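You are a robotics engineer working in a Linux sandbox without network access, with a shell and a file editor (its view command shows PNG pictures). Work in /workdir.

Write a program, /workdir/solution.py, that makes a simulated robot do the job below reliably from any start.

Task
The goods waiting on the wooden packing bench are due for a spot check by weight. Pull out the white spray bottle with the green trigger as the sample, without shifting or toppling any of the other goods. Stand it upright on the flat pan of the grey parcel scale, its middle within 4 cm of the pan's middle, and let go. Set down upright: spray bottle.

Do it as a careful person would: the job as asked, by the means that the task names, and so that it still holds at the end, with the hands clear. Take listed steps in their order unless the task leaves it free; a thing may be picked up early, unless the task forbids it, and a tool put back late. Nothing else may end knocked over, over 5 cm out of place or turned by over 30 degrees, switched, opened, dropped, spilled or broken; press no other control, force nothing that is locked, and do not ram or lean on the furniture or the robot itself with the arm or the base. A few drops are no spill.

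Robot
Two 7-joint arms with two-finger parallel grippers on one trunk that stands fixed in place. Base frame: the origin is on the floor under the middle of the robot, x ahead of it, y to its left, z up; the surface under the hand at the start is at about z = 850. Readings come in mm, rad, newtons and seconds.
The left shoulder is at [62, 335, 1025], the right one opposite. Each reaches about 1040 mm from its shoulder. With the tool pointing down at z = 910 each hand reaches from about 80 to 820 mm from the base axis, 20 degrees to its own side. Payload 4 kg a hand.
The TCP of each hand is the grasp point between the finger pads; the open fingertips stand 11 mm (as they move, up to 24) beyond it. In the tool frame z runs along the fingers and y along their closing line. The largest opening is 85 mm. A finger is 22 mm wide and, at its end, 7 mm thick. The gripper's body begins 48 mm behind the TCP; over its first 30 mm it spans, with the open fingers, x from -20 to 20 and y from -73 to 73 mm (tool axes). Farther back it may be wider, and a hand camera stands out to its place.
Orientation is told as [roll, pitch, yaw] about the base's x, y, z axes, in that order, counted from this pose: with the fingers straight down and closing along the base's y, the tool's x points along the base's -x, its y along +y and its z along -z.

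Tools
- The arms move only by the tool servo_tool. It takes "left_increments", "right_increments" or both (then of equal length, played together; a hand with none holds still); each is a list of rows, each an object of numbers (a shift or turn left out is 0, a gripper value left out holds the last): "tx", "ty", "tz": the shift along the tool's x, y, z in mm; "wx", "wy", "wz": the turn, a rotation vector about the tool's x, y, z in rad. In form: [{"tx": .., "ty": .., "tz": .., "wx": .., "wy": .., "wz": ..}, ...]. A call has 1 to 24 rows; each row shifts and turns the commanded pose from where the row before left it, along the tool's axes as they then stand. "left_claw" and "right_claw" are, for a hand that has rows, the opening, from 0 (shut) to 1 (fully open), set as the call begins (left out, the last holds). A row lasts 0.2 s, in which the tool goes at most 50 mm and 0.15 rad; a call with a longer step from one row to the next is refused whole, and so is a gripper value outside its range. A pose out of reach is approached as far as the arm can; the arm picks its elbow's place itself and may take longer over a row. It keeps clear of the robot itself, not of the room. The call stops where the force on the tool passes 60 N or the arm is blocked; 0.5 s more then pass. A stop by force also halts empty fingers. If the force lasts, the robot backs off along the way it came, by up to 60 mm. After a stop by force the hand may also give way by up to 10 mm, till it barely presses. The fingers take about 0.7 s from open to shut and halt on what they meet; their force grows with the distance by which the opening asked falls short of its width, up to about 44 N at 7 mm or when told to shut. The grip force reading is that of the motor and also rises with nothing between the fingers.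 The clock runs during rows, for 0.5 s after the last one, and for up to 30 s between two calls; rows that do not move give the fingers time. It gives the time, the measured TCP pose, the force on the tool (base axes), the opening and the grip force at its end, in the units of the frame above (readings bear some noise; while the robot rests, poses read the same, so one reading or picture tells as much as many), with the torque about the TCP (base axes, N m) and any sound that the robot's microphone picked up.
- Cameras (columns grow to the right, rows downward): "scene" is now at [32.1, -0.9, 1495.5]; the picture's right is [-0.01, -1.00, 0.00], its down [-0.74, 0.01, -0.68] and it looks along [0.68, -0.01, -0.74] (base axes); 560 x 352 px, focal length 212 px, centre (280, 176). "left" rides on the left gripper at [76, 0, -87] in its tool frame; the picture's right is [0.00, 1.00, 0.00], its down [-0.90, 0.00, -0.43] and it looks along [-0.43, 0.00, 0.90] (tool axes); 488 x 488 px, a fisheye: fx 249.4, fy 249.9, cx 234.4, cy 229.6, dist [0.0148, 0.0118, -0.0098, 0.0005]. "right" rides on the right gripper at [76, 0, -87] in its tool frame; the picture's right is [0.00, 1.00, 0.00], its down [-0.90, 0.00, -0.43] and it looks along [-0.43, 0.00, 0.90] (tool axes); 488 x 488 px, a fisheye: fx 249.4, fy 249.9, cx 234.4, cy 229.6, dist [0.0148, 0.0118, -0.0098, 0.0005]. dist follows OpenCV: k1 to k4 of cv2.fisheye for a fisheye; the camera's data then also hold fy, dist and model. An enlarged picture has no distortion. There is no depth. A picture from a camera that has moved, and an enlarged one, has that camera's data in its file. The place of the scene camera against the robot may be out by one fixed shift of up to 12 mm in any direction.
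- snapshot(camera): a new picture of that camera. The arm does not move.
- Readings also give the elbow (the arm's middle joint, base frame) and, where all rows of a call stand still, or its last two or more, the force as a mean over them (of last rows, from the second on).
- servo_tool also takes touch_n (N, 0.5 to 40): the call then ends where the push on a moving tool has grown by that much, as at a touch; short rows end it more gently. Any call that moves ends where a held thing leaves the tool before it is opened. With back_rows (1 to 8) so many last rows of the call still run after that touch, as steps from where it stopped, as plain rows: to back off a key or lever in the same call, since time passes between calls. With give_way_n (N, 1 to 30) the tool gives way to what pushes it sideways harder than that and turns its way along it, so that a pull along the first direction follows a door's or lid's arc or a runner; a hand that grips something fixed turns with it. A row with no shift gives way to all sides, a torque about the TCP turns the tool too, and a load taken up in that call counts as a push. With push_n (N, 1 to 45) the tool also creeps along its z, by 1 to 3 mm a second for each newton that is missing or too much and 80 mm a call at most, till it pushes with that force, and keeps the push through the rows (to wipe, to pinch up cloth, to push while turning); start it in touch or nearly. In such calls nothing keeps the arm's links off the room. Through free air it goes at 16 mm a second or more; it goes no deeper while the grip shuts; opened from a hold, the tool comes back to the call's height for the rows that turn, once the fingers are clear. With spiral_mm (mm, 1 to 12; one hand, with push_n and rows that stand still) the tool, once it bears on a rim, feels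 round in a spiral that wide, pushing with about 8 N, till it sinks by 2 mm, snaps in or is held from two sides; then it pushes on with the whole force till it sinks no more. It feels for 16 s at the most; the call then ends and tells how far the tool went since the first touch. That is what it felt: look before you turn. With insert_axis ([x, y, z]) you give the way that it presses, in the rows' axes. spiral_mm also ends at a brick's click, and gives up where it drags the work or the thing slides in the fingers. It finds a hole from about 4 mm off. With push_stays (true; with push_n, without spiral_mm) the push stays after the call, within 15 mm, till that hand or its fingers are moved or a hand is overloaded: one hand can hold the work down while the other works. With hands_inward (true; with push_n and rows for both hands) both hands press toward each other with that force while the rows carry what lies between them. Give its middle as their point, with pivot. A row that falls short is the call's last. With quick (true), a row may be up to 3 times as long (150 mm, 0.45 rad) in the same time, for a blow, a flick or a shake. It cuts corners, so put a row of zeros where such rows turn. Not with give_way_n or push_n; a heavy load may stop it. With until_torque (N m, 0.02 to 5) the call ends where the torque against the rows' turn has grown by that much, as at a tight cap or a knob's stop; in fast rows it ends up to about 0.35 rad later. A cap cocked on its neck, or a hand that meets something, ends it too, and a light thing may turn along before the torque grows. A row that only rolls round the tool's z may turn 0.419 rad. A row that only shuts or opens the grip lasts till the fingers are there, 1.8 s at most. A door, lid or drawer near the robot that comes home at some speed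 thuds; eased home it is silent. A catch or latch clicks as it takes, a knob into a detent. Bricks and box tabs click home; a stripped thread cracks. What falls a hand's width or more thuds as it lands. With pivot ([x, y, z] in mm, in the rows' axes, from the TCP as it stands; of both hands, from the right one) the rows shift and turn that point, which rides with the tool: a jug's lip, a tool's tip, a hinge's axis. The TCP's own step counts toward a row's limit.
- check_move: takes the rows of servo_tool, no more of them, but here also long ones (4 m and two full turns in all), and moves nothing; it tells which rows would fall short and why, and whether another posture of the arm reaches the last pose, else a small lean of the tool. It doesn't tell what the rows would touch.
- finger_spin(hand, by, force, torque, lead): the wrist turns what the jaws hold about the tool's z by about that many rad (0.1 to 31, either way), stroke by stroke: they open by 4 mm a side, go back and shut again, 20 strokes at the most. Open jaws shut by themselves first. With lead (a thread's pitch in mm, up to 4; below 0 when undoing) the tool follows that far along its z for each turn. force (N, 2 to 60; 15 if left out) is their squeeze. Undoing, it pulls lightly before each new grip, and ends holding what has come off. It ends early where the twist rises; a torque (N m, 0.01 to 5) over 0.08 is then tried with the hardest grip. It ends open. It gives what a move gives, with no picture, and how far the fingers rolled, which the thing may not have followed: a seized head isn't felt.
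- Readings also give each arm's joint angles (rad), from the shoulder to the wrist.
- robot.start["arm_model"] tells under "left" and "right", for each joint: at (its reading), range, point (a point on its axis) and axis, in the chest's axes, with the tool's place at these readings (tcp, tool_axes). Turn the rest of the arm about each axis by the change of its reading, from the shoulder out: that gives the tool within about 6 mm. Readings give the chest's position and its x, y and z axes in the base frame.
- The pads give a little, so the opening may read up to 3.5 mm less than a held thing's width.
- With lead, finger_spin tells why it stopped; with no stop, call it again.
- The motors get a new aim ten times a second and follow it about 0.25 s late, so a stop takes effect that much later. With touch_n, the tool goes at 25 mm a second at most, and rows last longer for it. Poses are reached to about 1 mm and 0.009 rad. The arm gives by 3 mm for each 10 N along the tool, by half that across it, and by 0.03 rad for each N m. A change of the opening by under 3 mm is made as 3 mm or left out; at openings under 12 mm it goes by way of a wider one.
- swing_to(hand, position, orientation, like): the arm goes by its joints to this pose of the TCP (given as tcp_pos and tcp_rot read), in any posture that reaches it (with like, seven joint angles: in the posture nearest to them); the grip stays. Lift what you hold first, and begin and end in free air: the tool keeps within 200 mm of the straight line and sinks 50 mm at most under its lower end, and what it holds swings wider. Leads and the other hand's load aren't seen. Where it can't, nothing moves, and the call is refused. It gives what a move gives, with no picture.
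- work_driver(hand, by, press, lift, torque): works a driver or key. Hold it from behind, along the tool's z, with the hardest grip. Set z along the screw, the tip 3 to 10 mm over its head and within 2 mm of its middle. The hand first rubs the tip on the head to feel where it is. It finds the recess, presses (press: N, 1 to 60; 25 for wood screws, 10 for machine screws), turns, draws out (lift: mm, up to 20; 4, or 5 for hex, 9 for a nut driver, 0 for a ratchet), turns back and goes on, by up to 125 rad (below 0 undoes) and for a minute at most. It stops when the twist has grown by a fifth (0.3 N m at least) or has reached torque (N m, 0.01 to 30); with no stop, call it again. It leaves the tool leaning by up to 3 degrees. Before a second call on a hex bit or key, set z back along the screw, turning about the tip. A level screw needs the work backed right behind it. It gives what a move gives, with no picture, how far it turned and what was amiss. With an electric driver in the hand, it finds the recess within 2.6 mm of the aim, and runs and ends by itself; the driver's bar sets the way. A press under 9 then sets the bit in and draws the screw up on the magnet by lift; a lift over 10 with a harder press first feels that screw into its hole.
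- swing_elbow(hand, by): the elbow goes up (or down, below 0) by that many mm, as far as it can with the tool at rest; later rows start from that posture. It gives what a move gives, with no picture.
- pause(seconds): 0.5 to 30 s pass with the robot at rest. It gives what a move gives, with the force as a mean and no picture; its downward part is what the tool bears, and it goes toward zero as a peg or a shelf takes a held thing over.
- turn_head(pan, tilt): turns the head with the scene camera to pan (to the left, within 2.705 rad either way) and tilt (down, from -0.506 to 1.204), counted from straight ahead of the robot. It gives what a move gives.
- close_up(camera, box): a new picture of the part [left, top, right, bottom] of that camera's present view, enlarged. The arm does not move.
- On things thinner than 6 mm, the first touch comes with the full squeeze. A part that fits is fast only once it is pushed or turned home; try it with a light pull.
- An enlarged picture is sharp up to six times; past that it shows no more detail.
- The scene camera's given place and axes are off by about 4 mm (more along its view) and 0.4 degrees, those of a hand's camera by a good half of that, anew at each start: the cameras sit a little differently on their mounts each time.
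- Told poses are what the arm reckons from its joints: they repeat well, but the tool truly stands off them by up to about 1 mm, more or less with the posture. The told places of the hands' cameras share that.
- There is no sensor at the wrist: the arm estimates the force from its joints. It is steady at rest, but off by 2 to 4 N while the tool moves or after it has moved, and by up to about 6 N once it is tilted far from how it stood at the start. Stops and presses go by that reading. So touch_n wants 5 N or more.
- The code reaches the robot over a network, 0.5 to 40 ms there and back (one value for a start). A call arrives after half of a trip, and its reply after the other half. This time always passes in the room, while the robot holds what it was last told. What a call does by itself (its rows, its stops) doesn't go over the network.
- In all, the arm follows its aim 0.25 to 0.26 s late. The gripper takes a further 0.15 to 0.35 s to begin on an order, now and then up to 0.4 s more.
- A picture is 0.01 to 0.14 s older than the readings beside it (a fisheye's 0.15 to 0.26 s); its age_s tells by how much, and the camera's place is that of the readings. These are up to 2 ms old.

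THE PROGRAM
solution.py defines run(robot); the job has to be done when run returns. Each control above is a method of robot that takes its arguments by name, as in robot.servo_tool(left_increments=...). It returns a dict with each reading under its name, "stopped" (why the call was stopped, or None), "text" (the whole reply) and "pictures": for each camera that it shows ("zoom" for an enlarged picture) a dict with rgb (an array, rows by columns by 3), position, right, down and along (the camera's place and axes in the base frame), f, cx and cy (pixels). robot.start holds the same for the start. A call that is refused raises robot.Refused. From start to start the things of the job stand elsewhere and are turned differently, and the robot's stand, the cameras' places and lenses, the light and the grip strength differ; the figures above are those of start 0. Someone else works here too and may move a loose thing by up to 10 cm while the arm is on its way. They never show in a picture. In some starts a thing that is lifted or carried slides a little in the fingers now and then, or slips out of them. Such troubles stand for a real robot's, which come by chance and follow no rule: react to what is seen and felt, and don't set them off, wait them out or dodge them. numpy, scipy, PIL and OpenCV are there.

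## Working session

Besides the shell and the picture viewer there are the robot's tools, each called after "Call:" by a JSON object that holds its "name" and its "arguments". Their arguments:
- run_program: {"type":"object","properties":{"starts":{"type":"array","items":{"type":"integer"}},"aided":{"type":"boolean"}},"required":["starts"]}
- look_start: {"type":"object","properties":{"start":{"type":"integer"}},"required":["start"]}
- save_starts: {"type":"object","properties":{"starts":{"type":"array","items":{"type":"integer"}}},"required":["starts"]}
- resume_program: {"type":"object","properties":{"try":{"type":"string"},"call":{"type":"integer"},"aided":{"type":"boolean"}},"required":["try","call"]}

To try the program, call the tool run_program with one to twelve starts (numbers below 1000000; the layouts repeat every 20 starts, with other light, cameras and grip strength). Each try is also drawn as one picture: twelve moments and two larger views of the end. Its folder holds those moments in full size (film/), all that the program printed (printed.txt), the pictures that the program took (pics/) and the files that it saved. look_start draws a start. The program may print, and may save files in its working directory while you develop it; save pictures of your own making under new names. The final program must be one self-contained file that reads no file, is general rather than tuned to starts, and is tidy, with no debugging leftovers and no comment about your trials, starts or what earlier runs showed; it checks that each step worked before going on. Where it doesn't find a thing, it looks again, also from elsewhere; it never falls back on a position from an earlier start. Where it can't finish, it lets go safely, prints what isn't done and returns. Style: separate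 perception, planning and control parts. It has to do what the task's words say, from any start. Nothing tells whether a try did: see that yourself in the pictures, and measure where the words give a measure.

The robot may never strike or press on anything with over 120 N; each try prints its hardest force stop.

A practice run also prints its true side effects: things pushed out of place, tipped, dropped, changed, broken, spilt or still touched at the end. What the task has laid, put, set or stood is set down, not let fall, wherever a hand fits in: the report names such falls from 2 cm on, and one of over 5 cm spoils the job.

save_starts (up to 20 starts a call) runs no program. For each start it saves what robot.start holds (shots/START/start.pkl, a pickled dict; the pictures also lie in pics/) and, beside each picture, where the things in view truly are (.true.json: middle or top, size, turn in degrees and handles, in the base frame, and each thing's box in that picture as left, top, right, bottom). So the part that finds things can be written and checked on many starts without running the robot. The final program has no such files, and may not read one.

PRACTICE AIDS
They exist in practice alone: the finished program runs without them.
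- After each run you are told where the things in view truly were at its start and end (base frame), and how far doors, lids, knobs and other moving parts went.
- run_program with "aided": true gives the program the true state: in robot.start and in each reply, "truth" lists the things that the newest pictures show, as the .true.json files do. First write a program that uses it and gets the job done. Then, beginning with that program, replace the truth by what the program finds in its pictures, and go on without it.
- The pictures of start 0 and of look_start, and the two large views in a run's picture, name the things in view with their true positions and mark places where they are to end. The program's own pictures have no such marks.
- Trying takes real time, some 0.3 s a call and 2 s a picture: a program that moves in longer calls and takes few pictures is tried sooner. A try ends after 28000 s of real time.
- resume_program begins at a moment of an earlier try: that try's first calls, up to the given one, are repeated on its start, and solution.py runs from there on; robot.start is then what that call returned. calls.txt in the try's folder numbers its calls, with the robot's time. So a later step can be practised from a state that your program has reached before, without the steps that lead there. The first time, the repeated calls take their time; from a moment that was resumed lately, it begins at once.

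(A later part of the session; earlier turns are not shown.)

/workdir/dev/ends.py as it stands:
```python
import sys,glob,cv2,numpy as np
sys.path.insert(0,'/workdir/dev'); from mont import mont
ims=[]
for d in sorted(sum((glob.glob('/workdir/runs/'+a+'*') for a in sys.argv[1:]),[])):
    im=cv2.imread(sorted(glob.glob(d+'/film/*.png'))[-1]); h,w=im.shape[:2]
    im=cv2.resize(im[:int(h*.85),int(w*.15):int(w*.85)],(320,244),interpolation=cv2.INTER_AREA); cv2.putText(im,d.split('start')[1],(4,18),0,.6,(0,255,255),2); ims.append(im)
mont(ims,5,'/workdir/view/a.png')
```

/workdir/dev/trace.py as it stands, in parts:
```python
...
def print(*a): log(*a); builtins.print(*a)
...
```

View /workdir/view/a.png

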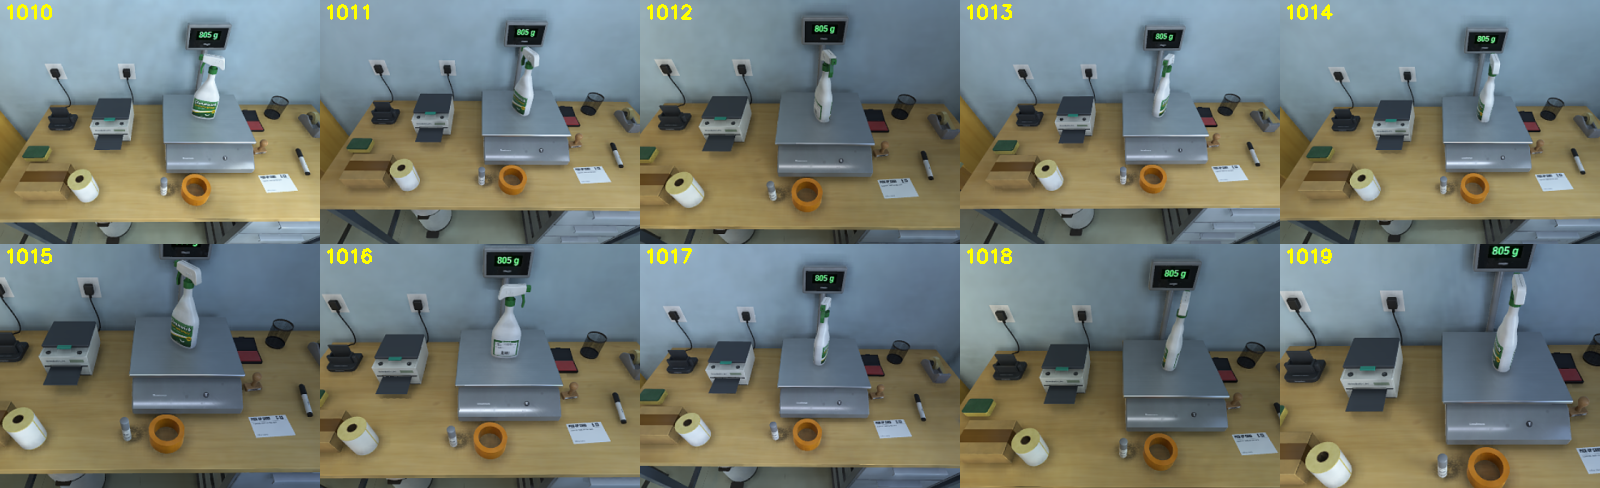

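Call:
{"name": "run_program", "arguments": {"starts": [2000,2001,2002,2003,2004,2005,2006,2007,2008,2009], "aided": false}}

```text
start 2000: the program ran to its end; ended at 79 s after 38 calls; force stops 0; side effects: none; picture: runs/022_start2000/film.png
truly, at the start (base frame, mm): spray bottle middle [302.0, 164.0, 985.0], turned 92.0 degrees; parcel scale pan top [675.0, -150.0, 955.0], turned -90.0 degrees; spray bottle trigger middle [303.0, 128.0, 1075.0], turned to -0.0 degrees (shut 0.0, open 20.0); glue stick middle [340.0, 40.0, 898.0], turned -90.0 degrees; parcel scale tare button middle [456.0, -210.0, 914.0], slid to -0.0 (shut 0.0, open 2.0); packing tape roll middle [340.0, -80.0, 874.0], turned -90.0 degrees; label roll middle [340.0, 330.0, 902.0], turned -90.0 degrees; print key middle [622.0, 225.0, 951.0], slid to -0.0 (shut 0.0, open 2.0); printer power key middle [622.0, 335.0, 951.0], slid to -0.0 (shut 0.0, open 2.0); parcel scale middle [655.0, -150.0, 1060.0], turned -90.0 degrees
truly, at the end (base frame, mm): spray bottle middle [672.0, -152.0, 1090.0], turned 117.0 degrees; parcel scale pan top [675.0, -150.0, 955.0], turned -90.0 degrees; unlabelled parcel middle [370.0, 482.0, 885.0], turned -90.0 degrees; label roll middle [340.0, 330.0, 902.0], turned -90.0 degrees; marker pen middle [480.0, -570.0, 859.0], turned -10.0 degrees; pick-up card middle [380.0, -420.0, 850.0], turned -86.0 degrees; sponge middle [520.0, 600.0, 866.0]; rubber stamp middle [540.0, -400.0, 889.0], turned -82.0 degrees
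truly, parts that move: spray bottle trigger turns from 0 (shut) to 20 (open) degrees: -0 at the start, -0 to -0 on the way, -0 at the end; parcel scale tare button slides from 0 (shut) to 2 (open) mm: -0 at the start, -0 to -0 on the way, -0 at the end; print key slides from 0 (shut) to 2 (open) mm: -0 at the start, -0 to -0 on the way, -0 at the end; printer power key slides from 0 (shut) to 2 (open) mm: -0 at the start, -0 to -0 on the way, -0 at the end; printer lid turns from 0 (shut) to 100 (open) degrees: -0 at the start, -0 to -0 on the way, -0 at the end; ink pad lid turns from 0 (shut) to 170 (open) degrees: 170 at the start, 170 to 170 on the way, 170 at the end
Done: the spray bottle stands on the middle of the pan.

start 2001: the program ran to its end; ended at 81 s after 38 calls; force stops 0; side effects: none; picture: runs/022_start2001/film.png
truly, at the start (base frame, mm): spray bottle middle [567.0, 96.0, 985.0], turned 175.0 degrees; parcel scale pan top [675.0, -200.0, 955.0], turned -90.0 degrees; parcel scale tare button middle [456.0, -260.0, 914.0], slid to -0.0 (shut 0.0, open 2.0); packing tape roll middle [340.0, -130.0, 874.0], turned -90.0 degrees; glue stick middle [340.0, -10.0, 898.0], turned -90.0 degrees; label roll middle [340.0, 280.0, 902.0], turned -90.0 degrees; print key middle [622.0, 175.0, 951.0], slid to -0.0 (shut 0.0, open 2.0); printer power key middle [622.0, 285.0, 951.0], slid to -0.0 (shut 0.0, open 2.0); parcel scale middle [655.0, -200.0, 1060.0], turned -90.0 degrees
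truly, at the end (base frame, mm): spray bottle middle [678.0, -200.0, 1090.0], turned 170.0 degrees; parcel scale pan top [675.0, -200.0, 955.0], turned -90.0 degrees; unlabelled parcel middle [370.0, 432.0, 885.0], turned -90.0 degrees; pick-up card middle [380.0, -470.0, 850.0], turned -86.0 degrees; rubber stamp middle [540.0, -450.0, 889.0], turned -82.0 degrees; sponge middle [520.0, 550.0, 866.0]; marker pen middle [480.0, -620.0, 859.0], turned -10.0 degrees; label roll middle [340.0, 280.0, 902.0], turned -90.0 degrees
truly, parts that move: parcel scale tare button slides from 0 (shut) to 2 (open) mm: -0 at the start, -0 to -0 on the way, -0 at the end; print key slides from 0 (shut) to 2 (open) mm: -0 at the start, -0 to -0 on the way, -0 at the end; printer power key slides from 0 (shut) to 2 (open) mm: -0 at the start, -0 to -0 on the way, -0 at the end; printer lid turns from 0 (shut) to 100 (open) degrees: -0 at the start, -0 to -0 on the way, -0 at the end; spray bottle trigger turns from 0 (shut) to 20 (open) degrees: -0 at the start, -0 to -0 on the way, -0 at the end; ink pad lid turns from 0 (shut) to 170 (open) degrees: 170 at the start, 170 to 170 on the way, 170 at the end
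Done: the spray bottle stands on the middle of the pan.

start 2002: the program ran to its end; ended at 80 s after 38 calls; force stops 0; side effects: none; picture: runs/022_start2002/film.png
truly, at the start (base frame, mm): spray bottle middle [221.0, 168.0, 985.0], turned 80.0 degrees; parcel scale pan top [625.0, -150.0, 955.0], turned -90.0 degrees; spray bottle trigger middle [214.0, 132.0, 1075.0], turned to -0.0 degrees (shut 0.0, open 20.0); parcel scale tare button middle [406.0, -210.0, 914.0], slid to -0.0 (shut 0.0, open 2.0); glue stick middle [290.0, 40.0, 898.0], turned -90.0 degrees; packing tape roll middle [290.0, -80.0, 874.0], turned -90.0 degrees; print key middle [572.0, 225.0, 951.0], slid to -0.0 (shut 0.0, open 2.0); label roll middle [290.0, 330.0, 902.0], turned -90.0 degrees; printer power key middle [572.0, 335.0, 951.0], slid to -0.0 (shut 0.0, open 2.0); parcel scale middle [605.0, -150.0, 1060.0], turned -90.0 degrees; rubber stamp middle [490.0, -400.0, 889.0], turned -82.0 degrees; printer lid middle [671.0, 280.0, 958.0], turned to -0.0 degrees (shut 0.0, open 100.0); label printer middle [606.0, 280.0, 900.0], turned -90.0 degrees; pick-up card middle [330.0, -420.0, 850.0], turned -86.0 degrees
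truly, at the end (base frame, mm): spray bottle middle [626.0, -147.0, 1090.0], turned 117.0 degrees; parcel scale pan top [625.0, -150.0, 955.0], turned -90.0 degrees; unlabelled parcel middle [320.0, 482.0, 885.0], turned -90.0 degrees; marker pen middle [430.0, -570.0, 859.0], turned -10.0 degrees; label roll middle [290.0, 330.0, 902.0], turned -90.0 degrees; sponge middle [470.0, 600.0, 866.0]; rubber stamp middle [490.0, -400.0, 889.0], turned -82.0 degrees; pick-up card middle [330.0, -420.0, 850.0], turned -86.0 degrees; spray bottle trigger middle [643.0, -180.0, 1180.0], turned to -0.0 degrees (shut 0.0, open 20.0)
truly, parts that move: spray bottle trigger turns from 0 (shut) to 20 (open) degrees: -0 at the start, -0 to -0 on the way, -0 at the end; parcel scale tare button slides from 0 (shut) to 2 (open) mm: -0 at the start, -0 to -0 on the way, -0 at the end; print key slides from 0 (shut) to 2 (open) mm: -0 at the start, -0 to -0 on the way, -0 at the end; printer power key slides from 0 (shut) to 2 (open) mm: -0 at the start, -0 to -0 on the way, -0 at the end; printer lid turns from 0 (shut) to 100 (open) degrees: -0 at the start, -0 to -0 on the way, -0 at the end; ink pad lid turns from 0 (shut) to 170 (open) degrees: 170 at the start, 170 to 170 on the way, 170 at the end
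Done: the spray bottle stands on the middle of the pan.

start 2003: the program ran to its end; ended at 88 s after 41 calls; force stops 0; side effects: none; picture: runs/022_start2003/film.png
truly, at the start (base frame, mm): spray bottle middle [511.0, 168.0, 985.0], turned -29.0 degrees; parcel scale pan top [725.0, -100.0, 955.0], turned -90.0 degrees; spray bottle trigger middle [479.0, 186.0, 1075.0], turned to -0.0 degrees (shut 0.0, open 20.0); glue stick middle [390.0, 90.0, 898.0], turned -90.0 degrees; parcel scale tare button middle [506.0, -160.0, 914.0], slid to -0.0 (shut 0.0, open 2.0); packing tape roll middle [390.0, -30.0, 874.0], turned -90.0 degrees; label roll middle [390.0, 380.0, 902.0], turned -90.0 degrees; pick-up card middle [430.0, -370.0, 850.0], turned -86.0 degrees; print key middle [672.0, 275.0, 951.0], slid to -0.0 (shut 0.0, open 2.0)
truly, at the end (base frame, mm): spray bottle middle [720.0, -95.0, 1090.0], turned -45.0 degrees; unlabelled parcel middle [420.0, 532.0, 885.0], turned -90.0 degrees; label roll middle [390.0, 380.0, 902.0], turned -90.0 degrees; marker pen middle [530.0, -520.0, 859.0], turned -10.0 degrees
truly, parts that move: spray bottle trigger turns from 0 (shut) to 20 (open) degrees: -0 at the start, -0 to -0 on the way, -0 at the end; parcel scale tare button slides from 0 (shut) to 2 (open) mm: -0 at the start, -0 to -0 on the way, -0 at the end; print key slides from 0 (shut) to 2 (open) mm: -0 at the start, -0 to -0 on the way, -0 at the end; ink pad lid turns from 0 (shut) to 170 (open) degrees: 170 at the start, 170 to 170 on the way, 170 at the end; printer power key slides from 0 (shut) to 2 (open) mm: -0 at the start, -0 to -0 on the way, -0 at the end; printer lid turns from 0 (shut) to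 100 (open) degrees: -0 at the start, -0 to -0 on the way, -0 at the end
Done: the spray bottle stands on the middle of the pan.

start 2004: the program ran to its end; ended at 81 s after 39 calls; force stops 0; side effects: none; picture: runs/022_start2004/film.png
truly, at the start (base frame, mm): spray bottle middle [267.0, 99.0, 985.0], turned 144.0 degrees; parcel scale pan top [625.0, -200.0, 955.0], turned -90.0 degrees; spray bottle trigger middle [297.0, 78.0, 1075.0], turned to -0.0 degrees (shut 0.0, open 20.0); parcel scale tare button middle [406.0, -260.0, 914.0], slid to -0.0 (shut 0.0, open 2.0); glue stick middle [290.0, -10.0, 898.0], turned -90.0 degrees; print key middle [572.0, 175.0, 951.0], slid to -0.0 (shut 0.0, open 2.0); packing tape roll middle [290.0, -130.0, 874.0], turned -90.0 degrees; label roll middle [290.0, 280.0, 902.0], turned -90.0 degrees; parcel scale middle [605.0, -200.0, 1060.0], turned -90.0 degrees; printer power key middle [572.0, 285.0, 951.0], slid to -0.0 (shut 0.0, open 2.0); rubber stamp middle [490.0, -450.0, 889.0], turned -82.0 degrees; pick-up card middle [330.0, -470.0, 850.0], turned -86.0 degrees; printer lid middle [671.0, 230.0, 958.0], turned to -0.0 degrees (shut 0.0, open 100.0); label printer middle [606.0, 230.0, 900.0], turned -90.0 degrees
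truly, at the end (base frame, mm): spray bottle middle [627.0, -207.0, 1090.0], turned 177.0 degrees; unlabelled parcel middle [320.0, 432.0, 885.0], turned -90.0 degrees; sponge middle [470.0, 550.0, 866.0]; rubber stamp middle [490.0, -450.0, 889.0], turned -82.0 degrees; pick-up card middle [330.0, -470.0, 850.0], turned -86.0 degrees; marker pen middle [430.0, -620.0, 859.0], turned -10.0 degrees; spray bottle trigger middle [663.0, -209.0, 1180.0], turned to -0.0 degrees (shut 0.0, open 20.0); parcel scale tare button middle [406.0, -260.0, 914.0], slid to -0.0 (shut 0.0, open 2.0); label roll middle [290.0, 280.0, 902.0], turned -90.0 degrees
truly, parts that move: spray bottle trigger turns from 0 (shut) to 20 (open) degrees: -0 at the start, -0 to -0 on the way, -0 at the end; parcel scale tare button slides from 0 (shut) to 2 (open) mm: -0 at the start, -0 to -0 on the way, -0 at the end; print key slides from 0 (shut) to 2 (open) mm: -0 at the start, -0 to -0 on the way, -0 at the end; printer power key slides from 0 (shut) to 2 (open) mm: -0 at the start, -0 to -0 on the way, -0 at the end; printer lid turns from 0 (shut) to 100 (open) degrees: -0 at the start, -0 to -0 on the way, -0 at the end; ink pad lid turns from 0 (shut) to 170 (open) degrees: 170 at the start, 170 to 170 on the way, 170 at the end
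Done: the spray bottle stands on the middle of the pan.

start 2005: the program ran to its end; ended at 78 s after 37 calls; force stops 0; side effects: none; picture: runs/022_start2005/film.png
truly, at the start (base frame, mm): spray bottle middle [573.0, 171.0, 985.0], turned 174.0 degrees; parcel scale pan top [675.0, -100.0, 955.0], turned -90.0 degrees; parcel scale tare button middle [456.0, -160.0, 914.0], slid to -0.0 (shut 0.0, open 2.0); glue stick middle [340.0, 90.0, 898.0], turned -90.0 degrees; packing tape roll middle [340.0, -30.0, 874.0], turned -90.0 degrees; label roll middle [340.0, 380.0, 902.0], turned -90.0 degrees; print key middle [622.0, 275.0, 951.0], slid to -0.0 (shut 0.0, open 2.0); parcel scale middle [655.0, -100.0, 1060.0], turned -90.0 degrees; pick-up card middle [380.0, -370.0, 850.0], turned -86.0 degrees; rubber stamp middle [540.0, -350.0, 889.0], turned -82.0 degrees; printer power key middle [622.0, 385.0, 951.0], slid to -0.0 (shut 0.0, open 2.0)
truly, at the end (base frame, mm): spray bottle middle [683.0, -103.0, 1090.0], turned 175.0 degrees; unlabelled parcel middle [370.0, 533.0, 885.0], turned -90.0 degrees; label roll middle [340.0, 380.0, 902.0], turned -90.0 degrees; marker pen middle [480.0, -520.0, 859.0], turned -10.0 degrees; pick-up card middle [380.0, -370.0, 850.0], turned -86.0 degrees
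truly, parts that move: parcel scale tare button slides from 0 (shut) to 2 (open) mm: -0 at the start, -0 to -0 on the way, -0 at the end; print key slides from 0 (shut) to 2 (open) mm: -0 at the start, -0 to -0 on the way, -0 at the end; printer power key slides from 0 (shut) to 2 (open) mm: -0 at the start, -0 to -0 on the way, -0 at the end; spray bottle trigger turns from 0 (shut) to 20 (open) degrees: -0 at the start, -0 to -0 on the way, -0 at the end; printer lid turns from 0 (shut) to 100 (open) degrees: -0 at the start, -0 to -0 on the way, -0 at the end; ink pad lid turns from 0 (shut) to 170 (open) degrees: 170 at the start, 170 to 170 on the way, 170 at the end
Done: the spray bottle stands on the middle of the pan.

start 2006: the program ran to its end; ended at 75 s after 37 calls; force stops 0; side effects: none; picture: runs/022_start2006/film.png
truly, at the start (base frame, mm): spray bottle middle [309.0, 153.0, 985.0], turned 37.0 degrees; parcel scale pan top [675.0, -200.0, 955.0], turned -90.0 degrees; spray bottle trigger middle [280.0, 131.0, 1075.0], turned to -0.0 degrees (shut 0.0, open 20.0); parcel scale tare button middle [456.0, -260.0, 914.0], slid to -0.0 (shut 0.0, open 2.0); packing tape roll middle [340.0, -130.0, 874.0], turned -90.0 degrees; glue stick middle [340.0, -10.0, 898.0], turned -90.0 degrees; label roll middle [340.0, 280.0, 902.0], turned -90.0 degrees; print key middle [622.0, 175.0, 951.0], slid to -0.0 (shut 0.0, open 2.0); printer power key middle [622.0, 285.0, 951.0], slid to -0.0 (shut 0.0, open 2.0); parcel scale middle [655.0, -200.0, 1060.0], turned -90.0 degrees; unlabelled parcel middle [370.0, 432.0, 885.0], turned -90.0 degrees
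truly, at the end (base frame, mm): spray bottle middle [673.0, -201.0, 1090.0], turned -27.0 degrees; parcel scale pan top [675.0, -200.0, 955.0], turned -90.0 degrees; unlabelled parcel middle [370.0, 432.0, 885.0], turned -90.0 degrees; pick-up card middle [380.0, -470.0, 850.0], turned -86.0 degrees; sponge middle [520.0, 550.0, 866.0]; rubber stamp middle [540.0, -450.0, 889.0], turned -82.0 degrees; spray bottle trigger middle [640.0, -184.0, 1180.0], turned to -0.0 degrees (shut 0.0, open 20.0); label roll middle [340.0, 280.0, 902.0], turned -90.0 degrees; marker pen middle [480.0, -620.0, 859.0], turned -10.0 degrees
truly, parts that move: spray bottle trigger turns from 0 (shut) to 20 (open) degrees: -0 at the start, -0 to -0 on the way, -0 at the end; parcel scale tare button slides from 0 (shut) to 2 (open) mm: -0 at the start, -0 to -0 on the way, -0 at the end; print key slides from 0 (shut) to 2 (open) mm: -0 at the start, -0 to -0 on the way, -0 at the end; printer power key slides from 0 (shut) to 2 (open) mm: -0 at the start, -0 to -0 on the way, -0 at the end; printer lid turns from 0 (shut) to 100 (open) degrees: -0 at the start, -0 to -0 on the way, -0 at the end; ink pad lid turns from 0 (shut) to 170 (open) degrees: 170 at the start, 170 to 170 on the way, 170 at the end
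Done: the spray bottle stands on the middle of the pan.

start 2007: the program ran to its end; ended at 89 s after 41 calls; force stops 0; side effects: none; picture: runs/022_start2007/film.png
truly, at the start (base frame, mm): spray bottle middle [320.0, 201.0, 985.0], turned -98.0 degrees; parcel scale pan top [675.0, -150.0, 955.0], turned -90.0 degrees; spray bottle trigger middle [325.0, 238.0, 1075.0], turned to -0.0 degrees (shut 0.0, open 20.0); glue stick middle [340.0, 40.0, 898.0], turned -90.0 degrees; parcel scale tare button middle [456.0, -210.0, 914.0], slid to -0.0 (shut 0.0, open 2.0); packing tape roll middle [340.0, -80.0, 874.0], turned -90.0 degrees; label roll middle [340.0, 330.0, 902.0], turned -90.0 degrees; print key middle [622.0, 225.0, 951.0], slid to -0.0 (shut 0.0, open 2.0); parcel scale middle [655.0, -150.0, 1060.0], turned -90.0 degrees; printer power key middle [622.0, 335.0, 951.0], slid to -0.0 (shut 0.0, open 2.0)
truly, at the end (base frame, mm): spray bottle middle [679.0, -143.0, 1090.0], turned -137.0 degrees; parcel scale pan top [675.0, -150.0, 955.0], turned -90.0 degrees; unlabelled parcel middle [370.0, 482.0, 885.0], turned -90.0 degrees; label roll middle [340.0, 330.0, 902.0], turned -90.0 degrees; marker pen middle [480.0, -570.0, 859.0], turned -10.0 degrees; pick-up card middle [380.0, -420.0, 850.0], turned -86.0 degrees; sponge middle [520.0, 600.0, 866.0]; rubber stamp middle [540.0, -400.0, 889.0], turned -82.0 degrees
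truly, parts that move: spray bottle trigger turns from 0 (shut) to 20 (open) degrees: -0 at the start, -0 to -0 on the way, -0 at the end; parcel scale tare button slides from 0 (shut) to 2 (open) mm: -0 at the start, -0 to -0 on the way, -0 at the end; print key slides from 0 (shut) to 2 (open) mm: -0 at the start, -0 to -0 on the way, -0 at the end; printer power key slides from 0 (shut) to 2 (open) mm: -0 at the start, -0 to -0 on the way, -0 at the end; ink pad lid turns from 0 (shut) to 170 (open) degrees: 170 at the start, 170 to 170 on the way, 170 at the end; printer lid turns from 0 (shut) to 100 (open) degrees: -0 at the start, -0 to -0 on the way, -0 at the end
Done: the spray bottle stands on the middle of the pan.

start 2008: the program ran to its end; ended at 79 s after 38 calls; force stops 0; side effects: none; picture: runs/022_start2008/film.png
truly, at the start (base frame, mm): spray bottle middle [294.0, 259.0, 985.0], turned -115.0 degrees; parcel scale pan top [625.0, -100.0, 955.0], turned -90.0 degrees; spray bottle trigger middle [309.0, 293.0, 1075.0], turned to -0.0 degrees (shut 0.0, open 20.0); parcel scale tare button middle [406.0, -160.0, 914.0], slid to -0.0 (shut 0.0, open 2.0); glue stick middle [290.0, 90.0, 898.0], turned -90.0 degrees; packing tape roll middle [290.0, -30.0, 874.0], turned -90.0 degrees; print key middle [572.0, 275.0, 951.0], slid to -0.0 (shut 0.0, open 2.0); label roll middle [290.0, 380.0, 902.0], turned -90.0 degrees; parcel scale middle [605.0, -100.0, 1060.0], turned -90.0 degrees; printer power key middle [572.0, 385.0, 951.0], slid to -0.0 (shut 0.0, open 2.0); rubber stamp middle [490.0, -350.0, 889.0], turned -82.0 degrees; pick-up card middle [330.0, -370.0, 850.0], turned -86.0 degrees; label printer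 middle [606.0, 330.0, 900.0], turned -90.0 degrees; printer lid middle [671.0, 330.0, 958.0], turned to -0.0 degrees (shut 0.0, open 100.0)
truly, at the end (base frame, mm): spray bottle middle [628.0, -95.0, 1090.0], turned -177.0 degrees; unlabelled parcel middle [320.0, 533.0, 885.0], turned -90.0 degrees; label roll middle [290.0, 380.0, 902.0], turned -90.0 degrees; marker pen middle [430.0, -520.0, 859.0], turned -10.0 degrees; sponge middle [470.0, 650.0, 866.0]; rubber stamp middle [490.0, -350.0, 889.0], turned -82.0 degrees
truly, parts that move: spray bottle trigger turns from 0 (shut) to 20 (open) degrees: -0 at the start, -0 to -0 on the way, -0 at the end; parcel scale tare button slides from 0 (shut) to 2 (open) mm: -0 at the start, -0 to -0 on the way, -0 at the end; print key slides from 0 (shut) to 2 (open) mm: -0 at the start, -0 to -0 on the way, -0 at the end; printer power key slides from 0 (shut) to 2 (open) mm: -0 at the start, -0 to -0 on the way, -0 at the end; printer lid turns from 0 (shut) to 100 (open) degrees: -0 at the start, -0 to -0 on the way, -0 at the end; ink pad lid turns from 0 (shut) to 170 (open) degrees: 170 at the start, 170 to 170 on the way, 170 at the end
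Done: the spray bottle stands on the middle of the pan.

start 2009: the program ran to its end; ended at 78 s after 39 calls; force stops 0; side effects: none; picture: runs/022_start2009/film.png
truly, at the start (base frame, mm): spray bottle middle [336.0, 252.0, 985.0], turned 107.0 degrees; parcel scale pan top [675.0, -100.0, 955.0], turned -90.0 degrees; spray bottle trigger middle [346.0, 216.0, 1075.0], turned to -0.0 degrees (shut 0.0, open 20.0); parcel scale tare button middle [456.0, -160.0, 914.0], slid to -0.0 (shut 0.0, open 2.0); glue stick middle [340.0, 90.0, 898.0], turned -90.0 degrees; packing tape roll middle [340.0, -30.0, 874.0], turned -90.0 degrees; label roll middle [340.0, 380.0, 902.0], turned -90.0 degrees; print key middle [622.0, 275.0, 951.0], slid to -0.0 (shut 0.0, open 2.0); parcel scale middle [655.0, -100.0, 1060.0], turned -90.0 degrees; printer power key middle [622.0, 385.0, 951.0], slid to -0.0 (shut 0.0, open 2.0); pick-up card middle [380.0, -370.0, 850.0], turned -86.0 degrees; rubber stamp middle [540.0, -350.0, 889.0], turned -82.0 degrees
truly, at the end (base frame, mm): spray bottle middle [679.0, -105.0, 1090.0], turned 118.0 degrees; parcel scale pan top [675.0, -100.0, 955.0], turned -90.0 degrees; unlabelled parcel middle [370.0, 532.0, 885.0], turned -90.0 degrees; label roll middle [340.0, 380.0, 902.0], turned -90.0 degrees; marker pen middle [480.0, -520.0, 859.0], turned -10.0 degrees; pick-up card middle [380.0, -370.0, 850.0], turned -86.0 degrees
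truly, parts that move: spray bottle trigger turns from 0 (shut) to 20 (open) degrees: -0 at the start, -0 to -0 on the way, -0 at the end; parcel scale tare button slides from 0 (shut) to 2 (open) mm: -0 at the start, -0 to -0 on the way, -0 at the end; print key slides from 0 (shut) to 2 (open) mm: -0 at the start, -0 to -0 on the way, -0 at the end; printer power key slides from 0 (shut) to 2 (open) mm: -0 at the start, -0 to -0 on the way, -0 at the end; printer lid turns from 0 (shut) to 100 (open) degrees: -0 at the start, -0 to -0 on the way, -0 at the end; ink pad lid turns from 0 (shut) to 170 (open) degrees: 170 at the start, 170 to 170 on the way, 170 at the end
Done: the spray bottle stands on the middle of the pan.
```

```bash
cd /workdir && python dev/ends.py 022 && cat runs/022_start*/printed.txt | sort | uniq -c && python - <<'E'
import math
d={2000:((672,-152),(675,-150)),2001:((678,-200),(675,-200)),2002:((626,-147),(625,-150)),2003:((720,-95),(725,-100)),2004:((627,-207),(625,-200)),2005:((683,-103),(675,-100)),2006:((673,-201),(675,-200)),2007:((679,-143),(675,-150)),2008:((628,-95),(625,-100)),2009:((679,-105),(675,-100))}
for k,(a,b) in d.items(): print(k, round(math.dist(a,b),1))
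E
ls runs/022_start2000; cat runs/022_start2003/calls.txt | cut -c1-200; md5sum solution.py
```

```text
     10 Done: the spray bottle stands on the middle of the pan.
2000 3.6
2001 3.0
2002 3.2
2003 7.1
2004 7.3
2005 8.5
2006 2.2
2007 8.1
2008 5.8
2009 6.4
calls.txt
film
film.png
pics
printed.txt
solution.py
1 3.3 s swing_to
2 5.4 s swing_to
3 7.5 s swing_to
4 8.5 s turn_head
5 8.5 s snapshot
6 11.6 s turn_head
7 11.6 s snapshot
8 15.1 s close_up
9 21.4 s swing_to
10 23.9 s swing_to
11 26.9 s swing_to
12 30.1 s swing_to
13 30.1 s snapshot
14 33.5 s servo_tool
15 33.5 s snapshot
16 36.6 s servo_tool
17 38.0 s servo_tool
18 38.0 s snapshot
19 41.0 s servo_tool
20 41.0 s snapshot
21 44.5 s servo_tool
22 47.2 s servo_tool
23 51.2 s servo_tool
24 51.9 s servo_tool
25 54.8 s servo_tool
26 57.5 s servo_tool
27 58.5 s servo_tool
28 60.7 s servo_tool
29 62.8 s servo_tool
30 65.1 s servo_tool
31 66.8 s servo_tool
32 66.8 s snapshot
33 70.9 s swing_to
34 74.0 s swing_to
35 77.1 s swing_to
36 80.2 s swing_to
37 81.2 s turn_head
38 81.2 s snapshot
39 84.0 s turn_head
40 84.0 s snapshot
41 88.0 s close_up
ea79c296099d7907c055a6c663aca7d8  solution.py
```

View /workdir/view/a.png

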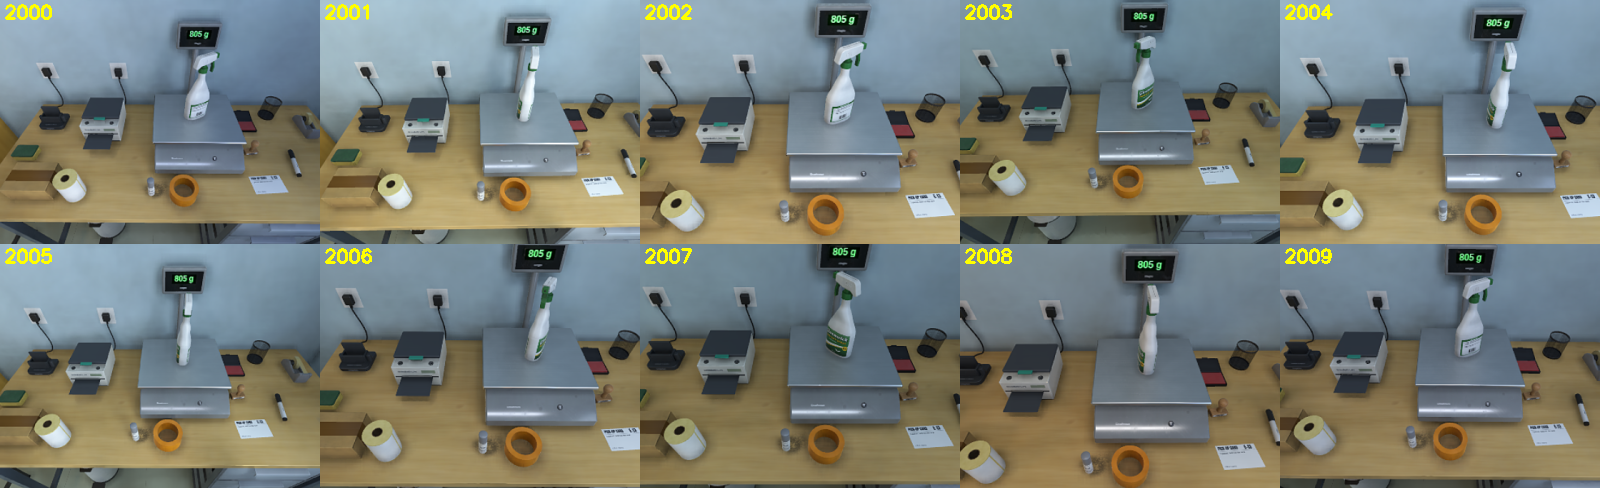

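View /workdir/runs/022_start2006/film.png

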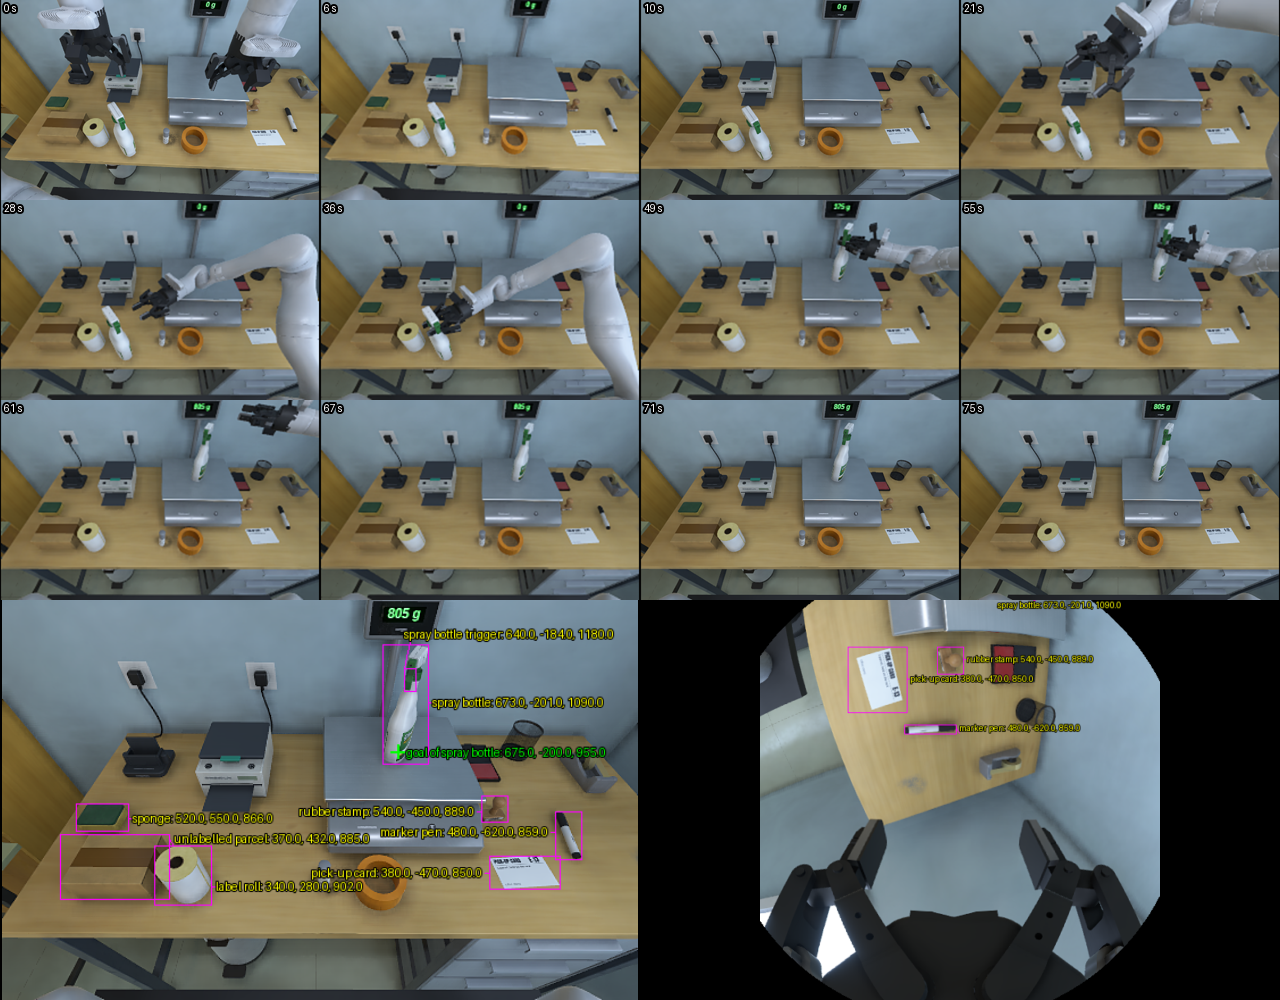

